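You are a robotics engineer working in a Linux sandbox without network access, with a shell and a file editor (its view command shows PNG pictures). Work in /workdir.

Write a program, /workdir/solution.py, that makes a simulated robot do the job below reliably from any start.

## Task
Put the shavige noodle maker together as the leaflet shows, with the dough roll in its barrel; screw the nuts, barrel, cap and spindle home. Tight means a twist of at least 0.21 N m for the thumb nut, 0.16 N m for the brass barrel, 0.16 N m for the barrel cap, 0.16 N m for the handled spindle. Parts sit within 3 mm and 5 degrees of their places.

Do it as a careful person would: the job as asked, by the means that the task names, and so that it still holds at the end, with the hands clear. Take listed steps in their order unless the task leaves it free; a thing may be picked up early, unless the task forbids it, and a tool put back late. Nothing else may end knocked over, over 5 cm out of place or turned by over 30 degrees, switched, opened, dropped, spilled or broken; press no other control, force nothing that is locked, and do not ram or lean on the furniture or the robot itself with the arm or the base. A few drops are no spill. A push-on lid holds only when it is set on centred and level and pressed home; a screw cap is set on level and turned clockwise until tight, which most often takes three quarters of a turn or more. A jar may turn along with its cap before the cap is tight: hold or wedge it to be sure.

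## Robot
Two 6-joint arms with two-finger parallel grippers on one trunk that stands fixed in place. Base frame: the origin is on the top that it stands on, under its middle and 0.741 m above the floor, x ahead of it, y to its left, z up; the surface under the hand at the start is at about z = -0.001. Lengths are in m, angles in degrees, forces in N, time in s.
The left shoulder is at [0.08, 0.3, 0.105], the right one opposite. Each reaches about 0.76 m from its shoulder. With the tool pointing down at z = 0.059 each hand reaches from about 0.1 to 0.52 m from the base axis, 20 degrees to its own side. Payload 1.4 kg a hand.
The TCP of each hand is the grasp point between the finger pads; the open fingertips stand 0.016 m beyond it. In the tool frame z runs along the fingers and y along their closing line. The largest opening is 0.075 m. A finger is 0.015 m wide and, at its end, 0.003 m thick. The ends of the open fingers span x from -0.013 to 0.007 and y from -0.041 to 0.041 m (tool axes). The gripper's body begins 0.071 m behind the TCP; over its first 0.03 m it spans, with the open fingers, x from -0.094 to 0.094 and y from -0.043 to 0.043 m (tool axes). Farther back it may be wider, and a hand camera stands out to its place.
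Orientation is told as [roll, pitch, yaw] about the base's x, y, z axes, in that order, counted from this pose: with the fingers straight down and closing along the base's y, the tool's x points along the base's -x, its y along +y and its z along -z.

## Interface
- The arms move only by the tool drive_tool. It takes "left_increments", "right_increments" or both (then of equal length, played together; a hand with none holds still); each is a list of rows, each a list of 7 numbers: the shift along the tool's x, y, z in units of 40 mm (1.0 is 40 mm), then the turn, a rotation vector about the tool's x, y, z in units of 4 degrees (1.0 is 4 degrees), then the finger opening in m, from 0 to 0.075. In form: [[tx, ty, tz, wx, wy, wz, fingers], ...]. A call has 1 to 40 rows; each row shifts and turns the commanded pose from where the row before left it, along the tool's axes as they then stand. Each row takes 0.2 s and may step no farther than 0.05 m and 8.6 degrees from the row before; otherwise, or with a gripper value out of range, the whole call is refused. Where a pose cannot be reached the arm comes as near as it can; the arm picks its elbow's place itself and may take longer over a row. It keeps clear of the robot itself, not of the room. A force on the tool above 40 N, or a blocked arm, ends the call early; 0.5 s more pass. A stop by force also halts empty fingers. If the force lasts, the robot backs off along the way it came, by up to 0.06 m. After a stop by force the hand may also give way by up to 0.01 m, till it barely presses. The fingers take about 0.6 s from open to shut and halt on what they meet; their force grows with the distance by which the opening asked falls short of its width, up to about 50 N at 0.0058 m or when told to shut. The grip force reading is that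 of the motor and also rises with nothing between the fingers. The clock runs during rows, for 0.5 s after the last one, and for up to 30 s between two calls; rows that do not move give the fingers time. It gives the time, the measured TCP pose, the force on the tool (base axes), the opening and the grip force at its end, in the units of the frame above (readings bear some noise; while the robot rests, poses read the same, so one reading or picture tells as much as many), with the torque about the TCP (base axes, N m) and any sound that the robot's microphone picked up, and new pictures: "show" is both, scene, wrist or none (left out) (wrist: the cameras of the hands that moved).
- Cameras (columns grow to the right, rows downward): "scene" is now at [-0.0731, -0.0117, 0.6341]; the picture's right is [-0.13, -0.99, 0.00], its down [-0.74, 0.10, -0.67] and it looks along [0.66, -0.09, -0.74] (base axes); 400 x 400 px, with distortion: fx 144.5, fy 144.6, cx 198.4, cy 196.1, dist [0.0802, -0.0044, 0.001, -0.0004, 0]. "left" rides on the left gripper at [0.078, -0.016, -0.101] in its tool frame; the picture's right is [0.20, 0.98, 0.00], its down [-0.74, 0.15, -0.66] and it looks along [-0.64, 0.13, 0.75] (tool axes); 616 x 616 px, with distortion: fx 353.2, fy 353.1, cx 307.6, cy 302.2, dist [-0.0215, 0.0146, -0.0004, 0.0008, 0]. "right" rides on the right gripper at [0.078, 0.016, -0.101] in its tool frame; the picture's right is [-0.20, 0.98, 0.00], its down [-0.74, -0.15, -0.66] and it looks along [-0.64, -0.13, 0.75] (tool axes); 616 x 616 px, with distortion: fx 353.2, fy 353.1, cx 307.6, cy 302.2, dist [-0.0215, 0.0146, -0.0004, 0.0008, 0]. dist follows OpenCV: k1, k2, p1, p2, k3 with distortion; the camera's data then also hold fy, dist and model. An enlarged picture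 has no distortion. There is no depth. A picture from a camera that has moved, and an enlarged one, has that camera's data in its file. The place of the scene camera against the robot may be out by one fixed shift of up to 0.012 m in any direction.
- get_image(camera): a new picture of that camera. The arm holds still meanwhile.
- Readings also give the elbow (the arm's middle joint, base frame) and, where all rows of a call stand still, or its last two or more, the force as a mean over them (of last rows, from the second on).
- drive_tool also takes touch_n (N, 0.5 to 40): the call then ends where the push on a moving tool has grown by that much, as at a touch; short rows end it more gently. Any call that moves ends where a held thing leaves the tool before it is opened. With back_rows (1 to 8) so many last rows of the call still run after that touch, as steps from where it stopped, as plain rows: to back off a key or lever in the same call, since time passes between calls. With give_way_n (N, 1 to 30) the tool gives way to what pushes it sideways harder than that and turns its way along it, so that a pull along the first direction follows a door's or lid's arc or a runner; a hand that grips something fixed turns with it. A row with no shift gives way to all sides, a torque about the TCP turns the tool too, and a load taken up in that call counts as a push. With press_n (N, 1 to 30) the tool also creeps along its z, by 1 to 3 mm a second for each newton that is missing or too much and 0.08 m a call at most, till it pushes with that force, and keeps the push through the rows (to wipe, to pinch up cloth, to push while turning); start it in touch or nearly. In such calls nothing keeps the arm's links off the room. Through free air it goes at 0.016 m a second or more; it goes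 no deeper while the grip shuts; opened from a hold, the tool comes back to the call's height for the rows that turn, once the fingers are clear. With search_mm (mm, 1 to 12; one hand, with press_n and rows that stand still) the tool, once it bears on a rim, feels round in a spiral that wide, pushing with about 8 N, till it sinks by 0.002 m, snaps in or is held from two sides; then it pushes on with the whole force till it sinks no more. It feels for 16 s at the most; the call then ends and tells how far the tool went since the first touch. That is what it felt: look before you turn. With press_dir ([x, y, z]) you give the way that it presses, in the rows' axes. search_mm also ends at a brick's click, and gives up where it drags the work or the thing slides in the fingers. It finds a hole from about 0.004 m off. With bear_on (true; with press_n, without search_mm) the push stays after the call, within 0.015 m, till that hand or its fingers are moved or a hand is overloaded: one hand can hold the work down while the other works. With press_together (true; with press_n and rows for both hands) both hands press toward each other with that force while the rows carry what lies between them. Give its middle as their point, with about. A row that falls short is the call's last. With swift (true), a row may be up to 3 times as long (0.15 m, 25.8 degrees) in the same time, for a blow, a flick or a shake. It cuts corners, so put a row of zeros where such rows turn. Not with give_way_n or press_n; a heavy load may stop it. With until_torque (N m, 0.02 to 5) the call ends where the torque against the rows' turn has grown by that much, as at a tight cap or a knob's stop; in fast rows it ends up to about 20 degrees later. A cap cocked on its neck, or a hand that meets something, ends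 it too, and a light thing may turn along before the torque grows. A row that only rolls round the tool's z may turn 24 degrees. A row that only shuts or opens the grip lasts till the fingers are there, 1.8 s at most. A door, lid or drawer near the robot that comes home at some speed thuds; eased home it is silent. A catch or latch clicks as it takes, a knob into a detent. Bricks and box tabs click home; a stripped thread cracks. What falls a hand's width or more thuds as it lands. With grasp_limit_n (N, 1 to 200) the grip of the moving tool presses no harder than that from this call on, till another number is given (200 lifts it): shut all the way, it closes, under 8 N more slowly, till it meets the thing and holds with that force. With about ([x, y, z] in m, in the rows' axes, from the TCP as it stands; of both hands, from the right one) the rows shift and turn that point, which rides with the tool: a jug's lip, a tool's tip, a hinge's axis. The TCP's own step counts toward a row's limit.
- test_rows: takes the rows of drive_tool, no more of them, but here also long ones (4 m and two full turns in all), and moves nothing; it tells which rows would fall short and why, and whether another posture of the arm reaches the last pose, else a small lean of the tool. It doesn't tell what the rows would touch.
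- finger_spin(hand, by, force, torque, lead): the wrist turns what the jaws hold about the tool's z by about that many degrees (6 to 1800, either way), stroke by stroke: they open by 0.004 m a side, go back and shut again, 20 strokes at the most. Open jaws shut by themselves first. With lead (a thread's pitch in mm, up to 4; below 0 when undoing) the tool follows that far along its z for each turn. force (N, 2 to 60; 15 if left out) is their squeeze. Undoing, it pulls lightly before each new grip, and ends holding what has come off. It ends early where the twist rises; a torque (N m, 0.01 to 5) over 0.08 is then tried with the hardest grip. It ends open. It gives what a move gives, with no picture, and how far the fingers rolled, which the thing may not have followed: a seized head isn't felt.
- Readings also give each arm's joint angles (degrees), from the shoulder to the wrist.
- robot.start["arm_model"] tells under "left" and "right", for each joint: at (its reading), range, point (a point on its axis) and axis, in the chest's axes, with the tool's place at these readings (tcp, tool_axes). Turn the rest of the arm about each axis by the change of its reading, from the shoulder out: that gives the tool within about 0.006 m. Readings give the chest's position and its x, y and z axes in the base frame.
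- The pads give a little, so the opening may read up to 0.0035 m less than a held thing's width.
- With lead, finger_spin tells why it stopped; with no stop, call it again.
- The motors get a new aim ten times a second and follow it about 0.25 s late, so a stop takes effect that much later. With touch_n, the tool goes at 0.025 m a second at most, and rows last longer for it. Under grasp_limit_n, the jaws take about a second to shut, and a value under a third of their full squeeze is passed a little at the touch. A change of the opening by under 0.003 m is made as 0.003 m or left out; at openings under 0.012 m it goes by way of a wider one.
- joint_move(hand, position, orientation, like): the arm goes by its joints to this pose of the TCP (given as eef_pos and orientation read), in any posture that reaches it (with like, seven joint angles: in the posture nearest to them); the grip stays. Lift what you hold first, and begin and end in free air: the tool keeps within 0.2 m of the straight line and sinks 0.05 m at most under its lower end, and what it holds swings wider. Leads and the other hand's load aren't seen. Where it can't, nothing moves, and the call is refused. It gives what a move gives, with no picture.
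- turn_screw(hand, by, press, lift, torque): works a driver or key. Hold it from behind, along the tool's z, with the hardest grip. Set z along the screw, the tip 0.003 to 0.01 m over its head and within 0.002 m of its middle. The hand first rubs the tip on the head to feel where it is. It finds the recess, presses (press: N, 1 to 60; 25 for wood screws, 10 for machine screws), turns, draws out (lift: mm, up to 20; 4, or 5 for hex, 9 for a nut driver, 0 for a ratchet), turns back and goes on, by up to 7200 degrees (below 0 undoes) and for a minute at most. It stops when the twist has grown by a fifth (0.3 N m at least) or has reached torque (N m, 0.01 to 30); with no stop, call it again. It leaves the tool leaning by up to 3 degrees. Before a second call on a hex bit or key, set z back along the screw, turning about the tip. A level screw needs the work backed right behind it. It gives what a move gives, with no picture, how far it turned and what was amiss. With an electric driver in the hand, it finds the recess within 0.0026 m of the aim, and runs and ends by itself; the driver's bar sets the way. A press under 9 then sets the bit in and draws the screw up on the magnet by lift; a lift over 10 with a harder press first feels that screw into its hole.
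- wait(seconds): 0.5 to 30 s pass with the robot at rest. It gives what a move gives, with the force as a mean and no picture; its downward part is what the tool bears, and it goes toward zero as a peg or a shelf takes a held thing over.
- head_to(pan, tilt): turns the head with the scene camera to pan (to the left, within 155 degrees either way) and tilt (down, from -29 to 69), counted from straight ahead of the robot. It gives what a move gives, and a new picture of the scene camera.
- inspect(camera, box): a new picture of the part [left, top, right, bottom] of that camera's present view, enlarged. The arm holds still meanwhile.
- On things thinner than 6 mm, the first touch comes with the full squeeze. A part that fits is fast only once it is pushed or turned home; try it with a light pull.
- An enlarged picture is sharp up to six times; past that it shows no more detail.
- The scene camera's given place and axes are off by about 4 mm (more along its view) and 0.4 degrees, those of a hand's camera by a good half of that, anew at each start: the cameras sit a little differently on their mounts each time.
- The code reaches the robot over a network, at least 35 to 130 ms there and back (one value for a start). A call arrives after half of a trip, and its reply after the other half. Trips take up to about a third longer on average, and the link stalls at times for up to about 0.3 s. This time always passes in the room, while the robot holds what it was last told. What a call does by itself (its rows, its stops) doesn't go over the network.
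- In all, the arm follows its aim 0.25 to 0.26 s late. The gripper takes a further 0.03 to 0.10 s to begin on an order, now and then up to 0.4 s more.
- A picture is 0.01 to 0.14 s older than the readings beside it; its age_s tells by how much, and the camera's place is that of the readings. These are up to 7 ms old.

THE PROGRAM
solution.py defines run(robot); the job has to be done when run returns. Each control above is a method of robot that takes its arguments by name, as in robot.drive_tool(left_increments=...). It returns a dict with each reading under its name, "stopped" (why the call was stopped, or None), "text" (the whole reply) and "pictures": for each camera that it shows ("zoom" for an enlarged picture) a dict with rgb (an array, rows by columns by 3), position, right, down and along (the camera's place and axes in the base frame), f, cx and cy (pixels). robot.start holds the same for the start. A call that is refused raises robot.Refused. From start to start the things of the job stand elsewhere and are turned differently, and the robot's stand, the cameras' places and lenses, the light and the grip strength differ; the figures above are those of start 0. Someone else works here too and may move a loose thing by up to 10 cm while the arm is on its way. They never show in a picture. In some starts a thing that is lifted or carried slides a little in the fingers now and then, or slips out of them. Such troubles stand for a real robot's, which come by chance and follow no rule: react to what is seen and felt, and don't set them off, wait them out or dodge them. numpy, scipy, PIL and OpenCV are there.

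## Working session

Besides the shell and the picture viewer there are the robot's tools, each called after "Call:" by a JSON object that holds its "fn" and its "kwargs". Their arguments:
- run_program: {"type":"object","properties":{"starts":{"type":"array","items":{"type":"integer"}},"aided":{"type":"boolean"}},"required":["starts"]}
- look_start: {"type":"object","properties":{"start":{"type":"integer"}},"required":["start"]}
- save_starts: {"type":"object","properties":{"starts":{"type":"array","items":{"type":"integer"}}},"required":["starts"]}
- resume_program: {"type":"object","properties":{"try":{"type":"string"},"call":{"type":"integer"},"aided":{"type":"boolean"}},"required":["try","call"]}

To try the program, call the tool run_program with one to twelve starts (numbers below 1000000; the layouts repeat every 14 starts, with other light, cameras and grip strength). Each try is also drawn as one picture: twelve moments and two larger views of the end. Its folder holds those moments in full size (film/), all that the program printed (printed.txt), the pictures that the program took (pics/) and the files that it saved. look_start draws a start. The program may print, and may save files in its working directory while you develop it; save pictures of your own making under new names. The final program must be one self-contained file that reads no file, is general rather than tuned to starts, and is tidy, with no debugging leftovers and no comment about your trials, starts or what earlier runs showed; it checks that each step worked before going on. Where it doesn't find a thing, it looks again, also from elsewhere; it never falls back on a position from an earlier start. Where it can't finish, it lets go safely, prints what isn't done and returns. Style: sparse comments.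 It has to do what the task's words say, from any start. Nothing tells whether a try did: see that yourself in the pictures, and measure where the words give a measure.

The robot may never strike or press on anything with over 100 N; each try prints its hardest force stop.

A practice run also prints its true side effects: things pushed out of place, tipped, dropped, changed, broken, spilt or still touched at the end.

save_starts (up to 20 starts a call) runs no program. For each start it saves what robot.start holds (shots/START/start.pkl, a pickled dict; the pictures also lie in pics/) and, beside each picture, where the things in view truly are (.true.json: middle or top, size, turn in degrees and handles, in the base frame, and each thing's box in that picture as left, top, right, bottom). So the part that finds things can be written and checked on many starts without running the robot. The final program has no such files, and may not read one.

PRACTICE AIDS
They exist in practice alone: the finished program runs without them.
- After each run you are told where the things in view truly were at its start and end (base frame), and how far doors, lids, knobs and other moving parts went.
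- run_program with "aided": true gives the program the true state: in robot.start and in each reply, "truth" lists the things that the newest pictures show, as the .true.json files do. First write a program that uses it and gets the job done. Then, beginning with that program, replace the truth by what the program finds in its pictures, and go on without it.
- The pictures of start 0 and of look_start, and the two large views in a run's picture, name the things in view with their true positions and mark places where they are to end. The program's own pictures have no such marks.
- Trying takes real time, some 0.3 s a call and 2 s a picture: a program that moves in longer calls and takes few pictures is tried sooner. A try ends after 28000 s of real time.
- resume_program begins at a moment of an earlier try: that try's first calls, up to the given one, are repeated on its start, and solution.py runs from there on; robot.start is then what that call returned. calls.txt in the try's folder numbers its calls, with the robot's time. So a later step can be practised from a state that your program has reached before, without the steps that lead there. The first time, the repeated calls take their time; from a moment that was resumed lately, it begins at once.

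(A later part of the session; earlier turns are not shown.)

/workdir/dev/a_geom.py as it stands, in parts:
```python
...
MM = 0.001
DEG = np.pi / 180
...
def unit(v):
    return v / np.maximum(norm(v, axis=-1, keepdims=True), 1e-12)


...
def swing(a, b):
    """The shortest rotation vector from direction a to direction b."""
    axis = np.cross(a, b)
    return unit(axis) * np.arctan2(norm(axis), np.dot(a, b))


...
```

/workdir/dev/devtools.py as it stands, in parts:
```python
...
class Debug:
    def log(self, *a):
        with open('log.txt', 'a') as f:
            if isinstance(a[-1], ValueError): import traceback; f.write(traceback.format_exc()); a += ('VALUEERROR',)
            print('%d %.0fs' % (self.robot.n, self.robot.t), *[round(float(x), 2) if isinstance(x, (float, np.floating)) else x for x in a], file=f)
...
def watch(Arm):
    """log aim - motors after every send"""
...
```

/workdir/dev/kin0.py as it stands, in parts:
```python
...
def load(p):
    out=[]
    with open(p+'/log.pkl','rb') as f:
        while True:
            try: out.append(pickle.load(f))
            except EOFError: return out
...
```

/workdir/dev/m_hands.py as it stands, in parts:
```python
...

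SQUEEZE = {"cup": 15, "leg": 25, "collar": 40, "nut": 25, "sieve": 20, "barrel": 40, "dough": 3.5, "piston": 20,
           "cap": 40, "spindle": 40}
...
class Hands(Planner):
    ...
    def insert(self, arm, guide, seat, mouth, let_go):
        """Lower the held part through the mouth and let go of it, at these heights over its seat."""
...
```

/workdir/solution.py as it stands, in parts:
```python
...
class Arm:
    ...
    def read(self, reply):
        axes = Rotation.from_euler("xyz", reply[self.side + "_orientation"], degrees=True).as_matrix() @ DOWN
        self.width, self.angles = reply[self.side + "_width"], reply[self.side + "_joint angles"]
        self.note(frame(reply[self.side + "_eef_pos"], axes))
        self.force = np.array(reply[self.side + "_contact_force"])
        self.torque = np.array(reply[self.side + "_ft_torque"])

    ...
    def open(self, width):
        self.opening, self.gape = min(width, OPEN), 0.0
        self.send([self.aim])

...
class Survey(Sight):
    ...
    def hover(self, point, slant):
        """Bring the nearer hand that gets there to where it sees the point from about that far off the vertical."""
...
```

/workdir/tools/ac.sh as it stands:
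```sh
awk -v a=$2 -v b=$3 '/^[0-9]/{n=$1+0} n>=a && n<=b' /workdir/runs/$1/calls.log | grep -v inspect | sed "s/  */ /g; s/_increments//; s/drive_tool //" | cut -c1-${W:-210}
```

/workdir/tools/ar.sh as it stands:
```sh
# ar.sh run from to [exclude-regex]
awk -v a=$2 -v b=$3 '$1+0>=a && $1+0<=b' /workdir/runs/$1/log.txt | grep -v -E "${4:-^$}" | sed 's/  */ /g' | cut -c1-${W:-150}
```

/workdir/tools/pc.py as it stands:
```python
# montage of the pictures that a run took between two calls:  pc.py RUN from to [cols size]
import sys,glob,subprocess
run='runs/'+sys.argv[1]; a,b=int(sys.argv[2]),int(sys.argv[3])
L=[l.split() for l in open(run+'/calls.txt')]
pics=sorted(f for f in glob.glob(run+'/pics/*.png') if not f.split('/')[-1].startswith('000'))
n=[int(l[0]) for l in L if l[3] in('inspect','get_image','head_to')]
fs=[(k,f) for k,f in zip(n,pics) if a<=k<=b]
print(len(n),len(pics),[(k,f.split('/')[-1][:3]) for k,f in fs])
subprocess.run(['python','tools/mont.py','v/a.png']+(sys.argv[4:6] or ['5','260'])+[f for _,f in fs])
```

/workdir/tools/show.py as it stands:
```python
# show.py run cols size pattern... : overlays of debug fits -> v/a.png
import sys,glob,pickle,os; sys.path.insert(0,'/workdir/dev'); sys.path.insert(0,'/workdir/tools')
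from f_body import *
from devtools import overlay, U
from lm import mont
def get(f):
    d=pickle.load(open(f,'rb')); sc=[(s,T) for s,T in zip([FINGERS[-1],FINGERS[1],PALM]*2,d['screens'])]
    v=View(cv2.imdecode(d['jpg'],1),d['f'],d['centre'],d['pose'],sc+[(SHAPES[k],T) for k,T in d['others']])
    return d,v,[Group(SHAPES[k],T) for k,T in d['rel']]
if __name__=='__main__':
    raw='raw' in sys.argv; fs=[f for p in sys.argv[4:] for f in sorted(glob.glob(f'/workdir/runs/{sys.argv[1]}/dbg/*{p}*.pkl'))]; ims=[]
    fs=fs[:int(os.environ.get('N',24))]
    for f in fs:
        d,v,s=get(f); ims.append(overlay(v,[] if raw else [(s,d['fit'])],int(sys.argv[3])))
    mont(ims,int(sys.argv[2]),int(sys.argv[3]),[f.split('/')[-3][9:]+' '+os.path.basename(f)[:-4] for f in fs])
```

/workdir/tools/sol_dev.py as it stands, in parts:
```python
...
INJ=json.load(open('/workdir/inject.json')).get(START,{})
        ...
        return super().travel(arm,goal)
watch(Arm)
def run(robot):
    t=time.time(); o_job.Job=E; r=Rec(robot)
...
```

View /workdir/v/a.png

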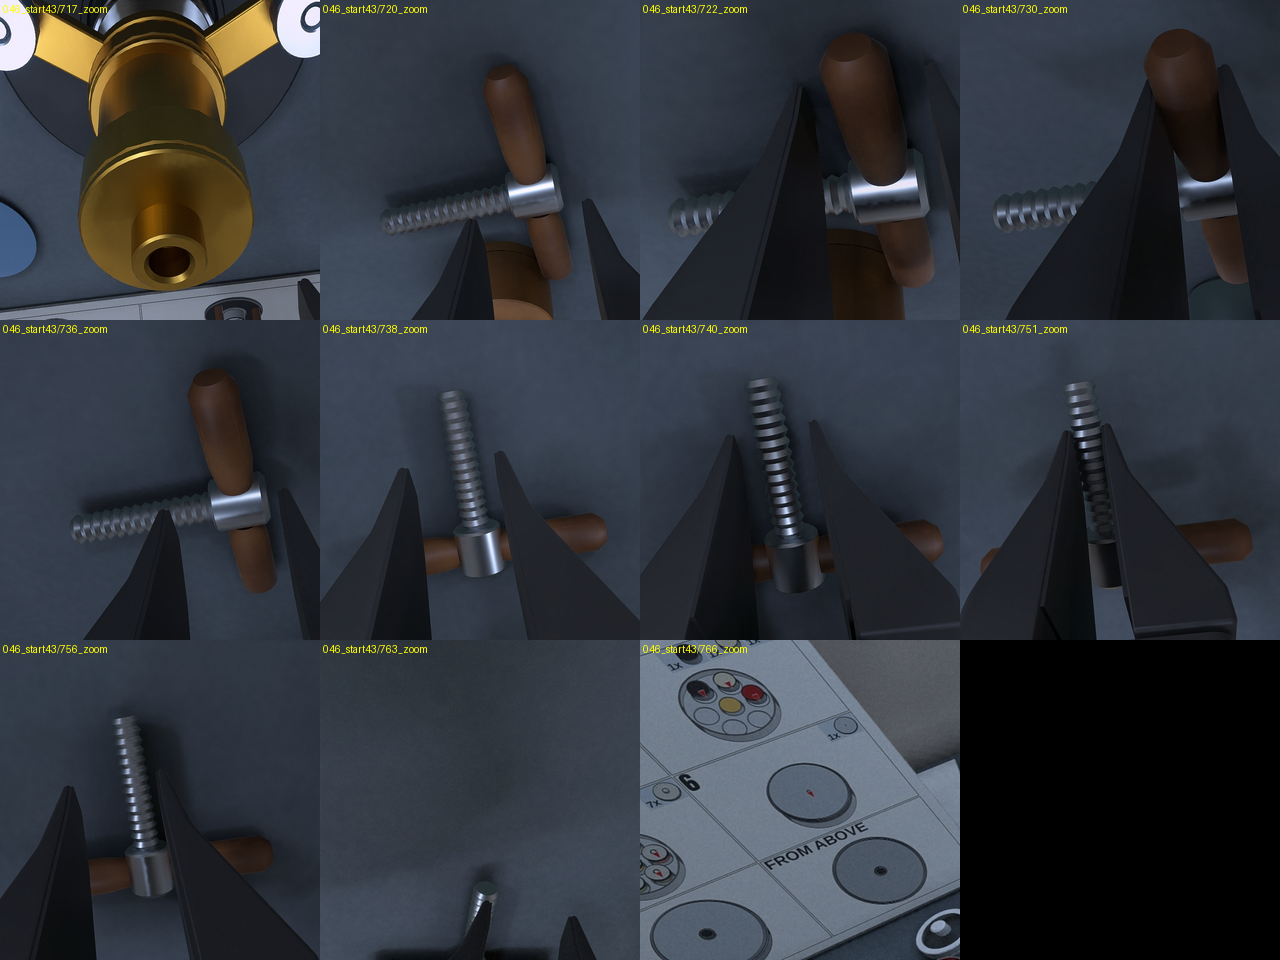

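```bash
cd /workdir; sed -n 686,716p runs/046_start43/calls.txt | tr '\n' ';'; echo; sh tools/ar.sh 045_start30 685 712 | cut -c1-150; sh tools/ac.sh 045_start30 696 702 | cut -c1-230
```

```text
686 1081.2 s drive_tool;687 1081.3 s inspect;688 1090.3 s drive_tool;689 1090.3 s inspect;690 1092.4 s drive_tool;691 1092.5 s inspect;692 1093.8 s drive_tool;693 1095.7 s drive_tool;694 1097.0 s drive_tool;695 1103.4 s drive_tool;696 1104.3 s joint_move;697 1107.6 s drive_tool;698 1118.3 s joint_move;699 1120.7 s drive_tool;700 1121.5 s joint_move;701 1125.8 s drive_tool;702 1125.8 s inspect;703 1127.3 s drive_tool;704 1128.0 s drive_tool;705 1129.0 s drive_tool;706 1130.4 s drive_tool;707 1130.4 s inspect;708 1154.6 s drive_tool;709 1155.3 s drive_tool;710 1156.1 s joint_move;711 1164.8 s drive_tool;712 1165.7 s drive_tool;713 1165.8 s inspect;714 1175.0 s drive_tool;715 1176.0 s drive_tool;716 1176.0 s inspect;
685 1162s held spindle score 0.64 seen 0.39 [ 0.18 0.66 0.24 0.85 -0.19 0.34]
685 1162s target cap score 0.75 seen 0.93 [ 0.52 0.11 -0.71 0.15 -0.03 -0. ]
685 1162s align [-0.07 0.74 -4.95 0.12 0.24 0. ]
687 1163s held spindle score 0.60 seen 0.40 [ 0.03 1.07 -0.16 0.58 -0.31 -0.11]
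687 1163s target cap score 0.74 seen 1.00 [-0.32 0.21 -0.5 0.03 -0.01 0. ]
687 1163s align [-0.53 0.15 -3.57 -0.21 1.36 0. ]
689 1164s held spindle score 0.60 seen 0.40 [ 0.15 -0.69 0.12 -0.48 0.35 0.19]
689 1164s target cap score 0.76 seen 1.00 [-0.18 -0.4 0.15 -0.1 0.07 0. ]
689 1164s align [ 0.04 0.1 -1.94 0.04 0.06 0. ]
691 1164s held spindle score 0.67 seen 0.29 [-0.58 1.93 0.27 2.37 0.24 0.76]
691 1164s target cap score 0.74 seen 1.00 [-0.18 0.2 0.56 -0.18 -0.19 0. ]
691 1164s enter [ 0.32 -1.81 4.24 -1.76 -0.66 -0. ] [ 2.7 -4.7 1. ]
692 1166s lowered [ 0.9 -0.64 0.1 -0.27 -0.62 0. ] [ 2.7 -4.1 2.2]
696 1171s target cap score 0.70 seen 0.62 [ 0.64 -0.28 0.68 0.16 0.03 0. ]
696 1171s gauge spindle score 0.60 seen 0.93 [ 0.87 1.26 -0.66 2.03 -0.57 -29.53]
696 1171s off seat spindle [-0.73 -1.35 15.34] 2.03
696 1171s height 15.67
697 1174s arrived [ 0.35 -1.26 0. 0. 0.06 0.07] 
699 1176s crank 0.0 -2.57 [-6.4 10.9 -7.4]
700 1178s crank 0.9 -0.71 [-3.4 6. -2.2]
700 1178s TROUBLE a pose is out of reach
703 1191s arrived [-3.35 3.43 2.71 0.42 0.44 -0.33] 
705 1197s arrived [ 0.01 0.7 -1.4 -0.13 0.59 -0.06] 
706 1197s target cap score 0.79 seen 0.90 [ 0.41 -2.09 1.86 -0.05 -0.36 -0. ]
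706 1197s gauge spindle score 0.76 seen 1.00 [ 1.09 -2.01 -1.41 -0.05 -0.4 0.45]
706 1197s off seat spindle [-2.02 0.53 14.23] 0.3
706 1197s height 14.25
707 1200s arrived [-1.2 0.14 -0.52 -0.09 -0.53 0.25] 
709 1202s crank 0.0 -1.14 [ 1.9 -1.9 2.7]
710 1204s crank 0.0 -0.17 [-2. 0. -1.4]
711 1205s crank 14.19 7.96 [-1.3 -4. -3.9]
712 1206s crank 43.32 8.83 [-4.6 -3.8 -4.3]
697 1174.0 {'left': 11} None 
 lag [ 0.28 1.34 -0.11 0.96 0.51 0.48] [ -0.9 -1.71 -15.4 1.88 1.15 0.42] q [62. 33. 46. 40. 87. -4.] F [-0.2 -0.6 2.7]
698 1175.2 {'left': 3} None 
 lag [ 0.16 -1.75 0.89 -0.45 0.24 0.29] [-3.12 3.23 11.98 -1.21 -0.49 0.18] q [62. 31. 58. 31. 87. -4.] F [ 4. -7.1 3.6]
699 1176.3 {'left': 3} None 
 lag [-0.19 0.32 -0.12 0.49 -0.51 -0.19] [ 0.39 0.77 -3.96 0.55 0.4 -0.34] q [62. 40. 42. 37. 87. -4.] F [-6.4 10.9 -7.4]
700 1177.5 {'left': 3} None 
 lag [ 0.3 1.3 -1.59 1.35 0.86 0.81] [-1.05 -0.86 -6.91 0.84 0.72 0.86] q [63. 49. 26. 45. 87. -4.] F [-3.4 6. -2.2]
701 1178.9 {'left': 4} None 
 lag [ 0.07 -1.04 -1.38 -0.02 0.08 -0.02] [-2.28 3.03 20.91 -2.14 -1.16 -0.02] q [63. 49. 20. 45. 87. -4.] F [ 0.9 -2. -1.1]
702 1187.5 {'left': 40} None 
```

```bash
cd /workdir; sh tools/ar.sh 045_start33 600 640 | cut -c1-150; sh tools/ac.sh 045_start33 608 617 | cut -c1-230
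```

```text
602 1050s strain cap 0.79 8.69
602 1050s stroke -1.31 57.7 [-0.63 0.1 14.99] [ 2.1 -6.5 2. ] [0.85 0.08 0.76]
605 1053s target barrel score 0.73 seen 0.39 [-1.17 0.32 0.49 -0.05 0.77 0. ]
605 1053s gauge cap score 0.85 seen 1.00 [ 0.23 -0.27 0.46 0.21 -0.02 0. ]
605 1053s height 0.58
605 1053s SAVE 13
605 1053s STEP 13 spindle
605 1053s move spindle goal 1 lean 37.5 16.6 cost 12.31 3.12 24.44 0.0
607 1070s arrived [ 1.28 0.5 -4.22 0.42 0.01 0.08] 
608 1070s check spindle score 0.52 seen 0.90 [ 5.13 -0.49 -4.49 0.16 0.27 0.09]
609 1072s arrived [ 0.89 0.03 -3.82 0.32 0.46 -0.12] 
611 1073s check spindle score 0.52 seen 1.00 [-3.7 2.91 2.25 2.47 -1.11 3.28]
611 1073s miss [-2.77 -0.1 -7.96 2.88 -0.72 3.27]
612 1074s miss [-2.97 -0.17 -6.61 1.83 2.31 0.63]
613 1075s miss [-2.64 0.06 -5.93 2.13 2.5 0.72]
614 1076s miss [-2.64 0.46 -6.01 2.34 2.69 0.87]
615 1077s TROUBLE the fingers do not get around the spindle
617 1084s arrived [ 1.98 1.44 -6.82 1.07 -0.85 -0.14] ADRIFT
619 1086s arrived [-0. -0. 2.02 -0.21 0.36 0.24] 
638 1097s arrived [ 2.11 -0.47 0.07 0.09 -0.51 -0.13] 
639 1106s arrived [ 6.09 -4.48 4.35 0.32 -0.02 -0.06] ADRIFT
609 1071.6 {'right': 2} None 
 lag [ 0.34 1.41 -1.74 1.46 0.47 0.53] [ 1.63 1.94 -6.46 0.76 0.89 -0.38] q [-42. 54. 50. 35. 85. 42.] F [-8.9 7.8 -3.1]
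610 1073.2 {'right': 5} None 
 lag [-0.02 0.92 1.08 -1.09 0.25 0.21] [ -2.3 0.83 -14.3 0.56 0.73 -0.34] q [-42. 56. 57. 26. 85. 42.] F [ 0.9 -1.6 2.7]
612 1074.5 {'right': 1} None 
 lag [-0.35 0.5 1.12 -0.37 -0.29 -0.71] [ -5.7 0.58 -11.76 0.59 1. 0.35] q [-43. 56. 59. 23. 81. 42.] F [1.6 0.1 1.3]
613 1075.3 {'right': 1} None 
 lag [-0.18 0.28 1.33 -0.19 0.99 -0.08] [ -6.92 -0.19 -11.98 0.37 1.57 -0.79] q [-43. 56. 60. 22. 81. 42.] F [-2.6 2.5 2.8]
614 1076.1 {'right': 1} None 
 lag [ 0.05 0.18 1.82 -0.4 1.46 -0.1 ] [ -7.07 1.5 -13.94 0.22 1.94 -0.86] q [-43. 56. 60. 21. 81. 42.] F [ 2.8 -3.8 4.4]
615 1076.9 {'right': 1} None 
 lag [ 0.02 1.19 -0.71 0.72 0.9 -0.49] [ -2.81 -1.11 -10.13 0.03 1.51 -0.19] q [-43. 57. 56. 27. 82. 41.] F [-8.1 7.3 0.4]
616 1078.3 {'right': 4} None 
 lag [-0.16 -1.23 0.76 0.91 -0.29 -0.39] [-4.51 2.79 5.42 0.25 0.3 0.31] q [-44. 50. 60. 30. 81. 41.] F [ 6. -5.7 0.4]
617 1084.4 {'right': 27} None 
 lag [-0.13 -0.76 0.75 0.63 0.69 -0.22] [ 0.9 6.32 1.1 0.92 0.19 -0.25] q [-128. 32. 36. 85. 90. 5.] F [-2.7 -4.8 3.2]
```

```bash
cd /workdir
cat dev/k_survey.py | sed -n 1,90p; cat dev/l_plan.py | sed -n 1,70p
```

```text
from j_find import *


class Survey(Sight):
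    """Finding the parts, and mapping whatever else stands on the table."""

    def __init__(self, robot):
        super().__init__(robot)
        self.plan, self.refuted, self.last_seen = None, [], {}

    def park(self, arm, outward=128):
        posture = np.array([-outward, 32, 38, 80, 90, 0]) * DEG
        if abs(arm.q - posture).max() > 6 * DEG:
            self.travel(arm, posture)

    def make_way(self, arm):
        self.park(self.other(arm))

    def unshaded(self, plan, holder=None):
        """The pixels that the robot itself does not hide."""
        mask, rays = np.ones(plan.SIZE, np.uint8), unit(np.array(box(*[(-1, 0, 1)] * 3), float))
        groups = [(POLE[:2] if holder is None else POLE, 0.012)]
        for arm in self.arms:
            *links, hand = arm.hull.balls(arm.q, arm.hull.hand(arm.width))
            groups += [(link, 0.014) for link in (links[:3] if arm is holder else links)]
            groups += [] if arm is holder else [(hand[::-3], 0.018)]
        for balls, margin in groups:
            for rim in balls[:, None, :3] + (balls[:, None, 3:] + margin) * rays:
                if rim[:, 2].max() < plan.pose[2, 3] - 0.02:
                    cv2.fillConvexPoly(mask, cv2.convexHull(np.int32(plan.project(rim))), 0)
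        return mask > 0

    def overview(self, plan):
        """Piece the table together from the scene camera while the arms stand aside."""
        cells = plan.on_plane(np.mgrid[5:plan.SIZE[1]:10, 5:plan.SIZE[0]:10].T.reshape(-1, 2), self.table)
        pixels, size = self.raw_pixels(None, cells), len(self.lens["rgb"])
        reach = np.min([norm(cells - arm.chain.points[0], axis=1) for arm in self.arms], 0)
        wanted, tiles = (reach < 0.76) & (abs(pixels / size - 0.5).max(1) < 0.49), pixels // (size / 6.4) @ [1, 8]
        for inward in (None, *self.arms):
            for arm in sorted(self.arms, key=lambda a: a is inward):
                self.park(arm, -45 if arm is inward else 128)
            clear = self.unshaded(plan)
            todo = wanted & (clear & ~plan.valid)[5::10, 5::10].ravel()
            for tile in np.unique(tiles[todo]):
                if (todo & (tiles == tile)).sum() > 8:
                    plan.paste(self.look(None, cells[todo & (tiles == tile)]), clear)
        return plan.finish()

    def hover(self, point, slant):
        """Bring the nearer hand that gets there to where it sees the point from about that far off the vertical."""
        for arm in sorted(self.arms, key=lambda a: (not a.ready, norm(a.chain.points[0] - point))):
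            self.make_way(arm)
            arm.opening = OPEN
            choices = self.viewpoints(arm, point, 0.24 - 0.08 * slant, 0.42 - 0.15 * slant, 0.12)
            if len(choices):
                eyes = (arm.chain.forward(choices) @ arm.mount)[:, :3, 3]
                self.travel(arm, choices[abs(np.arccos(unit(eyes - point)[:, 2]) - slant).argmin()])
                return arm
        return None

    def glance(self, place):
        """The table around a place, from above."""
        point = np.r_[place[:2], self.table]
        arm = self.hover(point, 0)
        if not arm:
            return None
        view = self.look(arm, point + np.array(box((-0.17, 0.17), (-0.17, 0.17), (0,))))
        plan = Plan(view.pose[:3, 3], self.table)
        plan.paste(view, self.unshaded(plan, arm) & plan.where(view.sees))
        return plan.finish()

    def missing(self, kinds):
        return [kind for kind in kinds if sum(t.kind == kind for t in self.things) < LOOKS[kind][0]]

    def lose(self, thing):
        self.things.remove(thing)
        self.refuted.append(thing)
        self.last_seen[thing.kind] = thing.centre

    def identify(self, thing, views):
        """Try a part in each way that it can lie, and keep the pose that the views agree on best."""
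        point, options = thing.centre, []
        ground = self.table + 0.012 * (norm(point[:2] - self.base.pose[:2, 3]) < 0.082)
        for tilt in (0,) + TILTS[thing.kind]:
            poses = [resting(thing.kind, tilt, yaw) for yaw in headings(thing.kind, tilt, 10)]
            poses = [shifted(pose, np.r_[(point - apply(pose, thing.middle))[:2], ground]) for pose in poses]
            for view in views:
                fit = self.match(thing, view, spread((8, 8, 3), (2, 2, 5 * (len(poses) > 1))), poses, thorough=True)
                fits = [fit if other is view else self.match(thing, other, spread(2, 2), [fit.pose]) for other in views]
                options.append((sum(f.evidence for f in fits), fit.pose))
from k_survey import *

# Where a part can be held: how far the fingertips reach from its top and from its bottom, its width there,
# and how far beyond the TCP its axis lies (mm).
HANDLE = (25, 37, 16.6, 11.5)
WIDE_OPEN = (4, 13.5, 27, 12.5)
BANDS = {"cup": [(17, 13, 62, 8)], "leg": [(30, 30, 24, 8)], "collar": [(10.5, 19, 49, 8)],
         "nut": [(4, 13.5, 27, 8), WIDE_OPEN], "sieve": [(6, 9, 41, 8)],
         "barrel": [(30, 45, 49, 8), (3, 12, 58.6, 8)], "dough": [(23, 13, 38, 8)],
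         "piston": [(15.5, 25, 14, 8), (3, 14, 41, 8)], "cap": [(6, 20, 58.6, 8)],
         "spindle": [(58, 72, 20, 8), (33, 47, 12, 11.5), (16, 32, 12, 11.5), HANDLE]}
PAD = np.array([-1, 0, 8]) * MM
GAP = 0.014


def spins(step, end=360):
    return frame(R=rot(np.outer(np.arange(0, end, step) * DEG, Z)))


def grasp(band, yaw, lean):
    """Tool poses in the frame of a part."""
    axes, pad = grip_axes(*np.broadcast_arrays(yaw, lean)), np.r_[PAD[:2], band[3] * MM]
    tips = axes[..., 2, :] @ (FINGERS[1][0].corners[:4] - pad).T
    height = np.where(axes[..., 2, 2] < 0.01, band[0] * MM - tips.min(-1), band[1] * MM - tips.max(-1))
    return frame(np.multiply.outer(height, Z) - axes @ pad, axes)


class Holds:
    """All the ways to hold one kind of part, with a cost for how little of it the pads touch."""

    def __init__(self, kind, hull):
        def depth(points):
            return -np.min([solid.distance(points) for solid in SHAPES[kind]], 0)

        axis, rows = np.outer(np.arange(0.25, 80, 0.5) * MM, (0, 0, 1, 0)), []
        for band in BANDS[kind]:
            width, mount = band[2] * MM, ACROSS if band is HANDLE else np.eye(4)
            yaw, lean = np.mgrid[0:360 if band is HANDLE else PERIODS.get(kind, 1):15, -180:180:7.5].reshape(2, -1)
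            tools, core = mount @ grasp(band, yaw * DEG, lean * DEG), carried(mount, axis)
            touch = ((FINGERS[1][0].distance(carried(inv(tools), core)[..., :3] + Y * MM) < 0)
                     & (depth(core[:, :3] + tools[:, None, :3, 1] * (width / 2 - 0.8 * MM)) > 0)).sum(1) / 2
            balls = carried(tools, hull.hand(width + 4 * MM))
            good = (touch > 1) & ((depth(balls[..., :3]) + balls[..., 3]).max(1) < 0)
            sizes = np.outer((width, OPEN if band is WIDE_OPEN else min(width + GAP, OPEN)), good[good])
            rows.append((tools[good], *sizes, 25 / touch[good] ** 2 + 3 * (band != BANDS[kind][0])))
        self.tools, self.widths, self.openings, self.costs = map(np.concatenate, zip(*rows))


class Station:
    """Poses of a part that are as good as each other, and what each hold costs each arm there."""

    def __init__(self, poses, costs):
        self.poses, self.costs, self.best = poses, costs, costs.min(1)

    def pose(self, side, hold):
        return self.poses[self.costs[side, :, hold].argmin()]


class Planner(Survey):
    """Choosing hands and holds, with stops on the table where a single hold will not do."""

    STOP = 10.0

    def __init__(self, robot):
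        super().__init__(robot)
        self.holds, self.shunned = {kind: Holds(kind, self.arms[0].hull) for kind in BANDS}, []

    def awkwardness(self, arm, tools, opening, lift, skip):
        """The cost of reaching each tool pose and rising from it; infinite where that cannot be done."""
        cost, hand = np.full(tools.shape[:-2], np.inf), arm.hull.hand(opening)
```

```bash
cd /workdir; python - <<'E'
s=open('tools/sol_dev.py').read()
s=s.replace("watch(Arm)\n","""    def peek(s,arm,tag):
        if 'peek' in INJ and s.done in (10,11):
            r=s.robot.get_image(camera=arm.side)
            for t in r.get('truth') or []:
                if any(k in t['name'] for k in ('dough','piston','brass barrel','sieve')):
                    s.log('PEEK',tag,{k:v for k,v in t.items() if k not in('box','handles','size')})
    def release(s,arm):
        s.peek(arm,'held'); super().release(arm); s.peek(arm,'released')
    def confirm(s,arm,guide,rest):
        r=super().confirm(arm,guide,rest)
        if 'peek' in INJ and s.done in (10,11): s.peek(s.hover(s.part.centre+.02*Z,0),'above')
        return r
watch(Arm)
""")
open('tools/sol_dev.py','w').write(s)
E
cp tools/sol_dev.py solution.py
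echo '{"34":{"peek":1,"resume":"045_start34/state_10.pkl","until":12},"28":{"peek":1,"resume":"045_start28/state_10.pkl","until":12}}' > inject.json; grep "SAVE 10" runs/045_*/log.txt
```

```text
runs/045_start25/log.txt:623 1162s SAVE 10
runs/045_start28/log.txt:505 914s SAVE 10
runs/045_start30/log.txt:513 916s SAVE 10
runs/045_start33/log.txt:493 892s SAVE 10
runs/045_start34/log.txt:522 967s SAVE 10
runs/045_start39/log.txt:536 901s SAVE 10
```

Call:
{"fn": "resume_program", "kwargs": {"try": "045_start34", "call": 522, "aided": true}}

```text
start 34: the program ran to its end; ended at 1042 s after 50 calls; force stops 0; side effects: none; picture: runs/047_start34/film.png
truly, at the start (base frame, m): steel catch cup middle [0.195, -0.223, 0.008], turned -37.0 degrees; teak leg middle [0.253, 0.198, 0.023], turned 39.0 degrees; teak leg middle [0.207, 0.166, 0.023], turned -175.0 degrees; teak leg middle [0.149, 0.069, 0.023], turned -129.0 degrees; three-armed collar middle [0.373, 0.209, 0.003], turned -74.0 degrees; noodle sieve middle [0.134, -0.064, -0.001], turned 77.0 degrees; steamed dough roll middle [0.376, -0.408, 0.011], turned 177.0 degrees; teak piston middle [0.198, -0.319, 0.006], turned -166.0 degrees; thumb nut middle [0.092, 0.182, 0.001], turned 137.0 degrees; thumb nut middle [0.451, 0.062, 0.001], turned -53.0 degrees; thumb nut middle [0.141, 0.12, 0.001], turned 67.0 degrees; brass barrel middle [0.309, -0.208, 0.021], turned 12.0 degrees; barrel cap middle [0.369, -0.335, 0.014], turned 101.0 degrees; handled spindle middle [0.458, -0.271, 0.002], turned -93.0 degrees; window cup lid middle [0.377, 0.356, 0.003], turned 91.0 degrees; spindle holder middle [0.471, -0.312, 0.011], turned 91.0 degrees
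truly, at the end (base frame, m): steel catch cup middle [0.31, -0.041, 0.02], turned -38.0 degrees; teak leg middle [0.276, 0.016, 0.035], turned 11.0 degrees; teak leg middle [0.376, -0.039, 0.035], turned 157.0 degrees; teak leg middle [0.279, -0.098, 0.035], turned -170.0 degrees; three-armed collar middle [0.327, -0.041, 0.075], turned -89.0 degrees; teak piston middle [0.311, -0.041, 0.142], turned 168.0 degrees; thumb nut middle [0.376, -0.039, 0.081], turned -119.0 degrees; thumb nut middle [0.276, 0.016, 0.081], turned -87.0 degrees; thumb nut middle [0.278, -0.098, 0.081], turned 11.0 degrees; brass barrel middle [0.31, -0.041, 0.111], turned -149.0 degrees; barrel cap middle [0.369, -0.335, 0.014], turned 101.0 degrees; handled spindle middle [0.458, -0.271, 0.002], turned -93.0 degrees; tiffin tin middle [0.043, -0.684, 0.017], turned 91.0 degrees; tiffin tin middle [0.04, -0.534, 0.017], turned 91.0 degrees
real 100 cpu 9 486780
```

```bash
cd /workdir; grep -v "  held\|  target\|arrived" runs/047_start34/log.txt | cut -c1-260
```

```text
522 0s STEP 10 dough
522 0s move dough goal 1 lean 22.5 38.0 cost 0.68 0.21 3.62 0.0
525 975s    check dough score 0.92 seen 1.00 [ 0.21 -3.19 -1.24  0.27  0.35 -0.  ]
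527 978s    check dough score 0.81 seen 1.00 [-0.9   1.63 -0.19  0.13  0.05 -0.  ]
527 978s miss [-0.3   1.8   0.63  0.04 -0.01 -0.2 ]
528 979s miss [ 2.07 -0.34  0.69 -0.66 -0.43 -0.32]
529 980s miss [ 0.76 -0.51  0.55 -0.84 -0.06  0.39]
530 982s shut 34.3
535 988s align [-0.74 -0.06 -2.5   0.17 -0.12 -0.  ]
537 989s align [-0.02  0.41  0.31  0.54 -0.54 -0.  ]
539 990s enter [ 0.71  2.36  7.65  1.6  -0.44 -0.01] [0.8 1.6 2.1]
540 992s lowered [ 0.45 -0.18  2.03  0.43 -0.33 -0.  ] [1.9 3.3 2.4]
541 992s PEEK held {'name': 'noodle sieve', 'centre': [0.31, -0.041, 0.087], 'yaw': 48.0, 'tilt': 0, 'foot_top_z': [0.081, 0.093]}
541 992s PEEK held {'name': 'steamed dough roll', 'centre': [0.31, -0.041, 0.144], 'yaw': -122.0, 'tilt': 1, 'foot_top_z': [0.125, 0.162]}
541 992s PEEK held {'name': 'teak piston', 'centre': [0.198, -0.319, 0.006], 'yaw': -166.0, 'tilt': 0, 'foot_top_z': [-0.007, 0.019]}
541 992s PEEK held {'name': 'brass barrel', 'centre': [0.31, -0.041, 0.111], 'yaw': -149.0, 'tilt': 0, 'foot_top_z': [0.073, 0.148]}
544 999s PEEK released {'name': 'noodle sieve', 'centre': [0.31, -0.041, 0.087], 'yaw': 48.0, 'tilt': 0, 'foot_top_z': [0.081, 0.093]}
544 999s PEEK released {'name': 'steamed dough roll', 'centre': [0.31, -0.041, 0.111], 'yaw': -117.0, 'tilt': 10, 'foot_top_z': [0.089, 0.133]}
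544 999s PEEK released {'name': 'teak piston', 'centre': [0.198, -0.319, 0.006], 'yaw': -166.0, 'tilt': 0, 'foot_top_z': [-0.007, 0.019]}
544 999s PEEK released {'name': 'brass barrel', 'centre': [0.31, -0.041, 0.111], 'yaw': -149.0, 'tilt': 0, 'foot_top_z': [0.073, 0.148]}
545 999s    gauge dough score 0.86 seen 0.32 [-3.92 -0.71  1.33  2.43  4.76 -0.  ]
545 999s off seat dough [-3.42  2.05  1.32] 5.35
547 1003s PEEK above {'name': 'noodle sieve', 'centre': [0.31, -0.041, 0.087], 'yaw': 48.0, 'tilt': 0, 'foot_top_z': [0.081, 0.093]}
547 1003s PEEK above {'name': 'steamed dough roll', 'centre': [0.31, -0.041, 0.111], 'yaw': -117.0, 'tilt': 10, 'foot_top_z': [0.089, 0.133]}
547 1003s PEEK above {'name': 'teak piston', 'centre': [0.198, -0.319, 0.006], 'yaw': -166.0, 'tilt': 0, 'foot_top_z': [-0.007, 0.019]}
547 1003s PEEK above {'name': 'brass barrel', 'centre': [0.31, -0.041, 0.111], 'yaw': -149.0, 'tilt': 0, 'foot_top_z': [0.073, 0.148]}
547 1003s SAVE 11
547 1003s STEP 11 piston
547 1003s move piston goal 1 lean 22.5 14.0 cost 1.5 0.35 2.33 0.0
549 1010s    check piston score 0.84 seen 1.00 [-0.33 -2.74  1.17  0.49  0.52 -0.  ]
551 1012s    check piston score 0.71 seen 0.94 [-1.18  0.74 -0.37 -0.04  0.06  0.  ]
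551 1012s miss [-0.67  1.18  0.58  0.13 -0.07  0.11]
552 1014s miss [ 1.27 -0.73 -1.07  0.1  -0.18  0.1 ]
553 1014s miss [-0.17 -0.01  0.23  0.16 -0.23  0.11]
554 1018s shut 13.0
559 1024s align [ 0.69 -1.21 -1.27  0.24 -0.23 -0.  ]
561 1025s align [ 0.13 -0.27 -1.27  0.39  0.17 -0.  ]
563 1027s enter [ 0.1  -0.04  2.76 -1.52  2.48 -0.  ] [-3.3 -5.6 -2. ]
564 1028s lowered [ 0.35 -0.17  1.41 -0.39  0.39 -0.  ] [1.2 0.4 2.1]
565 1028s PEEK held {'name': 'noodle sieve', 'centre': [0.31, -0.041, 0.087], 'yaw': 48.0, 'tilt': 0, 'foot_top_z': [0.081, 0.093]}
565 1028s PEEK held {'name': 'steamed dough roll', 'centre': [0.308, -0.041, 0.11], 'yaw': -117.0, 'tilt': 0, 'foot_top_z': [0.092, 0.128]}
565 1028s PEEK held {'name': 'teak piston', 'centre': [0.311, -0.04, 0.14], 'yaw': 168.0, 'tilt': 0, 'foot_top_z': [0.127, 0.153]}
565 1028s PEEK held {'name': 'brass barrel', 'centre': [0.31, -0.041, 0.111], 'yaw': -149.0, 'tilt': 0, 'foot_top_z': [0.073, 0.148]}
568 1031s PEEK released {'name': 'noodle sieve', 'centre': [0.31, -0.041, 0.087], 'yaw': 48.0, 'tilt': 0, 'foot_top_z': [0.081, 0.093]}
568 1031s PEEK released {'name': 'steamed dough roll', 'centre': [0.308, -0.041, 0.111], 'yaw': -117.0, 'tilt': 0, 'foot_top_z': [0.093, 0.129]}
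568 1031s PEEK released {'name': 'teak piston', 'centre': [0.311, -0.041, 0.142], 'yaw': 168.0, 'tilt': 0, 'foot_top_z': [0.129, 0.155]}
568 1031s PEEK released {'name': 'brass barrel', 'centre': [0.31, -0.041, 0.111], 'yaw': -149.0, 'tilt': 0, 'foot_top_z': [0.073, 0.148]}
569 1031s    gauge piston score 0.79 seen 0.65 [-0.1  -0.27  1.2   0.11  0.28  0.  ]
569 1031s off seat piston [-0.26 -0.14  1.2 ] 0.3
571 1034s PEEK above {'name': 'noodle sieve', 'centre': [0.31, -0.041, 0.087], 'yaw': 48.0, 'tilt': 0, 'foot_top_z': [0.081, 0.093]}
571 1034s PEEK above {'name': 'steamed dough roll', 'centre': [0.308, -0.041, 0.111], 'yaw': -117.0, 'tilt': 0, 'foot_top_z': [0.093, 0.129]}
571 1034s PEEK above {'name': 'teak piston', 'centre': [0.311, -0.041, 0.142], 'yaw': 168.0, 'tilt': 0, 'foot_top_z': [0.129, 0.155]}
571 1034s PEEK above {'name': 'brass barrel', 'centre': [0.31, -0.041, 0.111], 'yaw': -149.0, 'tilt': 0, 'foot_top_z': [0.073, 0.148]}
571 1034s SAVE 12
```

```bash
cd /workdir; sed -i 's/"dough": 3.5, "piston": 20,/"dough": 3.5, "piston": 45,/' dev/m_hands.py; sh tools/ar.sh 045_start28 505 680 "arrived|target|check|miss" | cut -c1-110 | head -150
```

```text
505 914s gauge barrel score 0.81 seen 0.88 [-0.08 0.98 -1.1 -0.11 -0.47 -0. ]
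505 914s height -1.06
505 914s SAVE 10
505 914s STEP 10 dough
505 914s move dough goal 1 lean 22.5 38.0 cost 1.08 0.21 3.64 0.0
508 920s TROUBLE the dough is not where it was
550 962s found dough 1.57 [496.28 -99.15 7.44] [-0. 0. 1.]
552 971s examined dough score 0.90 seen 1.00 [ 0.91 -0.98 -2.34 0.17 0.47 0. ]
554 975s examined dough score 0.98 seen 1.00 [ 1.44 -0.87 -2.39 0.01 0.18 -0. ]
554 975s identify dough 16.28 [ 497.41 -100.24 4.89] 0.11 [16. 16. -2. 1.]
554 975s move dough goal 1 lean 22.5 38.0 cost 1.58 0.21 3.64 0.0
559 983s shut 33.4
562 987s held dough score 0.54 seen 0.83 [ 3.79 2.9 1.05 5.37 -6.44 0.07]
565 989s held dough score 0.55 seen 0.84 [-3. -3.2 2.41 -5.34 6.45 -0.04]
565 989s align [ 3.57 2.72 -3.89 5.52 -6.6 -0.02]
567 990s held dough score 0.54 seen 0.83 [ 2.81 3.06 -1.57 4.67 -5.83 0. ]
567 990s align [-1.04 -1.75 2.52 -4.29 4.9 0.02]
569 992s held dough score 0.55 seen 0.84 [-2.62 -3.01 2.03 -4.88 5.71 -0.06]
569 992s align [ 2.83 3.15 0.18 4.97 -5.33 -0.02]
571 993s held dough score 0.55 seen 0.83 [ 2.68 3.04 -1.51 4.67 -5.54 0.02]
571 993s align [-2.39 -2.69 0.93 -4.41 5.11 0.02]
573 994s held dough score 0.54 seen 0.83 [ 0.07 -0. -0.02 -0.06 -0.16 -0.04]
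573 994s align [ 1.5 1.23 0.91 -0. 0.62 0. ]
575 995s held dough score 0.53 seen 0.84 [ 0.05 0.09 -0.03 0.26 -0.15 0.1 ]
575 995s align [ 0.04 -1.02 0.73 -0.4 1. 0. ]
577 996s held dough score 0.55 seen 0.84 [-2.96 -2.62 2.04 -4.13 6.29 -0.13]
577 996s align [ 3.15 1.7 -1.3 3.78 -5.45 -0.01]
579 997s held dough score 0.56 seen 0.85 [ 0.03 0.02 0.02 0.06 -0.04 -0. ]
579 997s align [ 0.96 1.23 -0.67 -0.1 -0.65 -0. ]
581 998s held dough score 0.56 seen 0.84 [ 3.09 2.81 -1.68 4.27 -6.15 -0.04]
581 998s align [-2.27 -2.74 1.04 -4.37 5.29 0.01]
583 999s held dough score 0.55 seen 0.83 [-2.95 -2.7 2.11 -4.32 6.17 -0.09]
583 999s align [ 4.1 3.9 -0.66 4.37 -5.38 -0.02]
585 1000s held dough score 0.55 seen 0.85 [ 0. -0.01 0.02 -0.02 -0.02 0. ]
585 1000s align [ 1.9 1.66 0.29 0.15 -0.93 -0. ]
587 1002s held dough score 0.54 seen 0.83 [ 3.03 2.78 -1.64 4.24 -6.02 -0.02]
587 1002s align [-1.46 -1.45 1.84 -4.04 4.93 0.01]
589 1003s held dough score 0.56 seen 0.86 [-3.85 -1.58 2. -4.23 6.02 -0.09]
589 1003s align [ 3.72 1.3 -0.51 4.01 -5.01 -0.01]
591 1004s held dough score 0.56 seen 0.87 [ 0.05 -0.01 -0.02 -0.03 -0.1 0. ]
591 1004s align [ 0.4 0.17 0.39 0.8 -0.49 -0. ]
593 1005s held dough score 0.56 seen 0.86 [ 0.02 0.02 0.01 -0. -0.08 0. ]
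593 1005s enter [ 0.35 -0.19 5.93 1.75 -1.56 -0. ] [-6.3 -5.1 -5.2]
594 1006s lowered [ 0.49 -0.33 0.66 0.11 0.08 0. ] [3.3 2.9 2.1]
597 1013s gauge dough score 0.87 seen 0.31 [ 1.66 2.1 -3.37 5. -1.59 0. ]
597 1013s off seat dough [ 2.66 0.23 -3.37] 5.25
597 1013s SAVE 11
597 1013s STEP 11 piston
597 1013s move piston goal 1 lean 22.5 14.0 cost 0.67 0.35 2.36 0.0
602 1022s shut 13.0
605 1026s held piston score 0.70 seen 0.89 [ 0.18 0.18 0.56 -0.27 -0.08 0. ]
607 1028s held piston score 0.72 seen 0.89 [ 0.01 0.04 -0.01 -0.01 -0. 0. ]
607 1028s align [ 2.41 -1.97 -2.57 0.2 0.01 -0. ]
609 1029s held piston score 0.73 seen 0.89 [-0.03 -0.02 0.03 0.01 0.02 -0. ]
609 1029s align [ 0.2 -0.4 -0.33 1.16 0.54 -0. ]
611 1030s held piston score 0.73 seen 0.90 [ 0.53 0.7 0.11 2.37 -1.82 0.05]
611 1030s enter [-0.37 -0.5 1.24 -0.43 1.77 -0. ] [-4.2 -4.6 -1.4]
613 1031s held piston score 0.72 seen 0.89 [ 0.29 0.35 0.04 1.05 -0.89 0.02]
613 1031s enter [-0.28 -0.18 2.12 -1.2 2.43 0. ] [ 2.8 -0.5 4.7]
615 1032s held piston score 0.73 seen 0.82 [ 0.06 0.09 0.11 0.53 -0.5 0.01]
615 1032s enter [ 0.01 0.17 2.53 -1.72 2.97 0. ] [-0.6 -1.3 2.8]
616 1033s lowered [ 1.79 1.15 0.32 -0.04 0.2 -0. ] [-1. -1.3 1.5]
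619 1035s gauge piston score 0.75 seen 0.56 [-1.13 -0.09 1.12 5.05 -2.6 0. ]
619 1035s off seat piston [-0.85 0.76 1.11] 5.68
621 1040s gauge piston score 0.79 seen 0.63 [-1.44 1.14 1.81 5.19 -2.26 0. ]
621 1040s off seat piston [-0.17 1.83 1.81] 5.66
621 1040s TROUBLE the piston does not sit right
621 1040s move piston goal 1 lean 37.5 14.0 cost 5.61 0.28 3.13 0.0
627 1050s shut 12.7
630 1053s held piston score 0.72 seen 0.91 [-0.62 0.02 0.38 0.32 -0.09 0. ]
632 1054s held piston score 0.70 seen 0.92 [-0.1 -0.03 0.03 -0. 0.08 -0. ]
632 1054s align [-0.12 -1.4 -3.32 -0.04 -0.11 -0. ]
634 1055s held piston score 0.71 seen 0.92 [ 0.07 -0. -0. -0.05 -0.1 0. ]
634 1055s align [ 0.06 -0.16 -0.74 0.75 -0.17 0. ]
636 1056s held piston score 0.73 seen 0.90 [ 0.3 0.11 0.17 0.53 -1.7 0.05]
636 1056s enter [ 0.04 0.13 1.68 1.25 1.03 -0.01] [-3. -4.1 -1.7]
638 1057s held piston score 0.73 seen 0.90 [-0.03 -0.01 -0. -0.03 -0.02 0. ]
638 1057s enter [ 0.08 0.13 1.64 1.37 0.97 -0.01] [-2.7 -4.8 0.3]
640 1058s held piston score 0.72 seen 0.92 [ 0.06 0.01 -0.01 0.01 -0.03 0. ]
640 1058s enter [-0. 0.12 1.68 1.37 1. -0.01] [-3.1 -4.4 0.9]
642 1059s held piston score 0.73 seen 0.91 [ 0.11 0. -0.03 -0.07 -0.05 0. ]
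643 1059s held piston score 0.73 seen 0.92 [-0.02 -0.01 -0.01 0.02 0.07 -0. ]
643 1059s align [ 1.05 -1.59 -4.02 0.4 -0.03 0. ]
645 1060s held piston score 0.71 seen 0.92 [ 0.04 0.02 0.01 0. -0.08 0. ]
645 1060s align [-1.07 -0.4 -1.98 -0.1 0.11 -0. ]
647 1062s held piston score 0.72 seen 0.92 [-0.08 -0.02 0.03 -0.04 0.06 0. ]
647 1062s align [ 1.17 1.2 2.52 0.13 -0.15 -0. ]
649 1062s held piston score 0.73 seen 0.92 [ 0.06 -0.02 -0.01 -0.03 -0.06 0. ]
649 1062s align [ 1.21 -1.45 -0.46 -0.11 -0.1 -0. ]
651 1064s held piston score 0.72 seen 0.92 [ 0.02 0.01 -0.04 -0.03 0.01 0. ]
651 1064s align [ 0.49 -0.7 -0.77 0.22 0.2 0. ]
653 1064s held piston score 0.71 seen 0.92 [ 0.04 0.08 0.15 0.35 -0.67 0.01]
653 1064s enter [ 0.01 -0.71 1.09 0.78 0.78 -0.01] [-1.5 -2.2 2.5]
655 1065s held piston score 0.71 seen 0.92 [ 0.02 -0.01 0.02 -0.02 -0.2 0.01]
655 1065s enter [-0.08 -0.25 1.11 1.61 0.7 -0. ] [-4.8 -6.2 -2.3]
657 1066s held piston score 0.71 seen 0.92 [ 0.05 -0. -0.01 -0. -0.02 0. ]
657 1066s enter [-0.38 -0.02 0.9 2.32 0.9 -0.01] [-4.2 -4.6 0.7]
662 1076s held piston score 0.74 seen 0.92 [ 0.15 -0.02 -0.05 -0.14 -0.1 0.01]
663 1076s side barrel score 0.67 seen 0.88 [-1.26 -0.28 0.99 0.31 -0.05 0. ]
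663 1076s cross piston score 0.82 seen 0.85 [ 1.32 0.2 -1. 0.01 -0.06 0. ]
663 1076s grip [-1.01 -0.09 1.13 0.03 -3.09 -0.03]
664 1076s held piston score 0.72 seen 0.92 [-1.34 -0.21 1.01 -0.04 0.05 -0. ]
665 1076s side barrel score 0.68 seen 0.88 [-1.24 -0.28 0.99 0.28 -0.05 0. ]
665 1076s cross piston score 0.83 seen 0.85 [ 1.31 0.2 -0.99 0.01 -0.05 0. ]
665 1076s grip [-1. -0.09 1.09 0.06 -3.09 -0.04]
665 1076s align [-0.64 -0.54 -2.29 0.54 -0.27 0. ]
667 1078s held piston score 0.72 seen 0.92 [-1.31 -0.19 0.99 0.04 0.08 -0. ]
668 1078s side barrel score 0.68 seen 0.88 [-1.12 -0.11 1.31 0.35 -0.09 0. ]
668 1078s cross piston score 0.82 seen 0.85 [ 1.35 0.2 -1.02 0.01 -0.05 0. ]
668 1078s grip [-1.02 -0.08 1.14 0.01 -3.08 -0.01]
668 1078s align [-0.4 -0.6 -1.98 0.42 -0.38 0. ]
670 1080s held piston score 0.72 seen 0.92 [-1.36 -0.22 1.03 -0.05 0.04 0. ]
671 1080s side barrel score 0.68 seen 0.88 [-0.06 -3.93 0.31 -0.01 -0.36 0. ]
671 1080s cross piston score 0.74 seen 0.84 [ 1.49 0.22 0.24 -0.03 0.22 0. ]
671 1080s grip [-1.84 -0.13 0.16 0.01 -2.8 -0.02]
671 1080s align [-0.08 -0.03 -2.11 0.68 -0.53 -0. ]
673 1081s held piston score 0.69 seen 0.66 [-1.96 -0.34 -0.06 -0.31 0.66 -0.01]
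674 1081s side barrel score 0.64 seen 0.88 [-0.85 0.42 1.33 0.39 -0.36 -0. ]
674 1081s cross piston score 0.85 seen 0.42 [ 1.47 0.2 -1.23 -0.01 0.1 0. ]
674 1081s grip [-0.71 -0.1 0.97 0.09 -1.98 -0.07]
674 1081s enter [ 0.97 0.61 5.85 1.89 -2.08 -0.01] [-0.7 0.4 1.6]
675 1082s lowered [-0.41 -0.52 0.76 -0.51 0.39 0. ] [2.8 3.7 2.2]
680 1093s gauge piston score 0.89 seen 0.47 [-1.41 -0.5 0.65 2.75 -1.48 0. ]
680 1093s off seat piston [-1.5 -0.08 0.65] 3.12
680 1093s SAVE 12
680 1093s STEP 12 cap
680 1093s move cap goal 0 lean 22.5 58.6 cost 1.73 0.09 1.42 0.0
```

```bash
cd /workdir; cat > tools/bias.py <<'E'
# depth bias of the holding camera against the witness, per kind
import sys,glob,pickle; sys.path.insert(0,'dev')
from a_geom import *
np.set_printoptions(precision=2,suppress=True)
rows={}
for run in sorted(glob.glob('runs/04[2-9]_*')+glob.glob('runs/0[5-9]*')):
    for f in sorted(glob.glob(run+'/dbg/*_cross_*.pkl')):
        n=int(f.split('/')[-1][:4]); kind=f.split('_')[-1][:-4]
        h=glob.glob(run+'/dbg/%04d_held_*'%(n-1))
        if not h: continue
        c=pickle.load(open(f,'rb')); h=pickle.load(open(h[0],'rb'))
        ray=unit(h['fit'][:3,3]-h['pose'][:3,3]); d=(c['fit'][:3,3]-c['guess'][:3,3])/MM
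        hor=unit(ray*(1,1,0)); sw=swing(c['guess'][:3,2],c['fit'][:3,2])@np.cross(Z,hor)/DEG
        rows.setdefault((kind,run[5:]),[]).append([d@hor,d[2],sw,c['score'],np.degrees(np.arccos(-ray[2]))])
for k,v in sorted(rows.items()): print(k,len(v),np.median(v,0),np.std(v,0)[:3])
E
python tools/bias.py; N=8 python tools/show.py 045_start28 4 320 056[257]_held 057[37]_held 0607_held 0607_target 0665_cross
```

```text
('barrel', '042_start26') 7 [-0.42 -0.07 -0.23  0.69 12.24] [0.2  0.86 0.15]
('cap', '042_start26') 4 [ 0.9   0.41  0.27  0.7  52.7 ] [0.25 0.58 0.29]
('collar', '042_start26') 7 [-0.13 -0.01  0.19  0.68 45.22] [0.09 0.22 0.12]
('cup', '042_start26') 7 [ 0.21  0.14 -0.29  0.69 24.8 ] [0.18 0.16 0.4 ]
('dough', '042_start26') 4 [ 0.09 -0.39 -0.11  0.61 47.65] [0.02 0.4  0.15]
('leg', '042_start26') 15 [-0.48  0.22 -0.23  0.81 41.68] [0.39 0.32 0.48]
('nut', '042_start26') 8 [-0.14 -0.15  0.16  0.68 39.43] [0.65 0.77 0.46]
('piston', '042_start26') 7 [ 1.38 -1.    0.01  0.73 51.05] [0.15 0.56 0.18]
('piston', '045_start28') 5 [ 1.37 -1.   -0.05  0.82 61.05] [0.08 0.53 0.11]
('sieve', '042_start26') 5 [ 0.76 -1.17 -0.17  0.71 40.05] [0.09 0.13 0.19]
('spindle', '042_start20') 40 [ -2.1   -0.17   2.13   0.49 110.94] [2.23 0.53 1.89]
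('spindle', '042_start22') 9 [ -0.85  -0.3    0.9    0.49 107.62] [3.06 0.14 2.66]
('spindle', '042_start26') 5 [-1.72  0.37  0.45  0.61 50.24] [0.54 0.09 0.24]
('spindle', '042_start27') 6 [-0.15 -0.53 -0.12  0.46 92.41] [2.61 0.26 2.2 ]
('spindle', '045_start25') 5 [ 0.8  -0.36 -0.89  0.51 91.93] [1.25 0.29 1.07]
('spindle', '045_start28') 4 [ 1.19 -0.23 -1.01  0.43 92.41] [2.88 0.06 2.51]
('spindle', '045_start33') 4 [-2.46 -0.35  1.99  0.52 98.96] [1.5  0.46 1.51]
('spindle', '045_start34') 4 [ 1.63 -0.53 -1.57  0.45 90.61] [3.46 0.47 2.9 ]
('spindle', '045_start39') 4 [  1.1    0.27  -1.03   0.5  118.04] [0.45 0.23 0.34]
```

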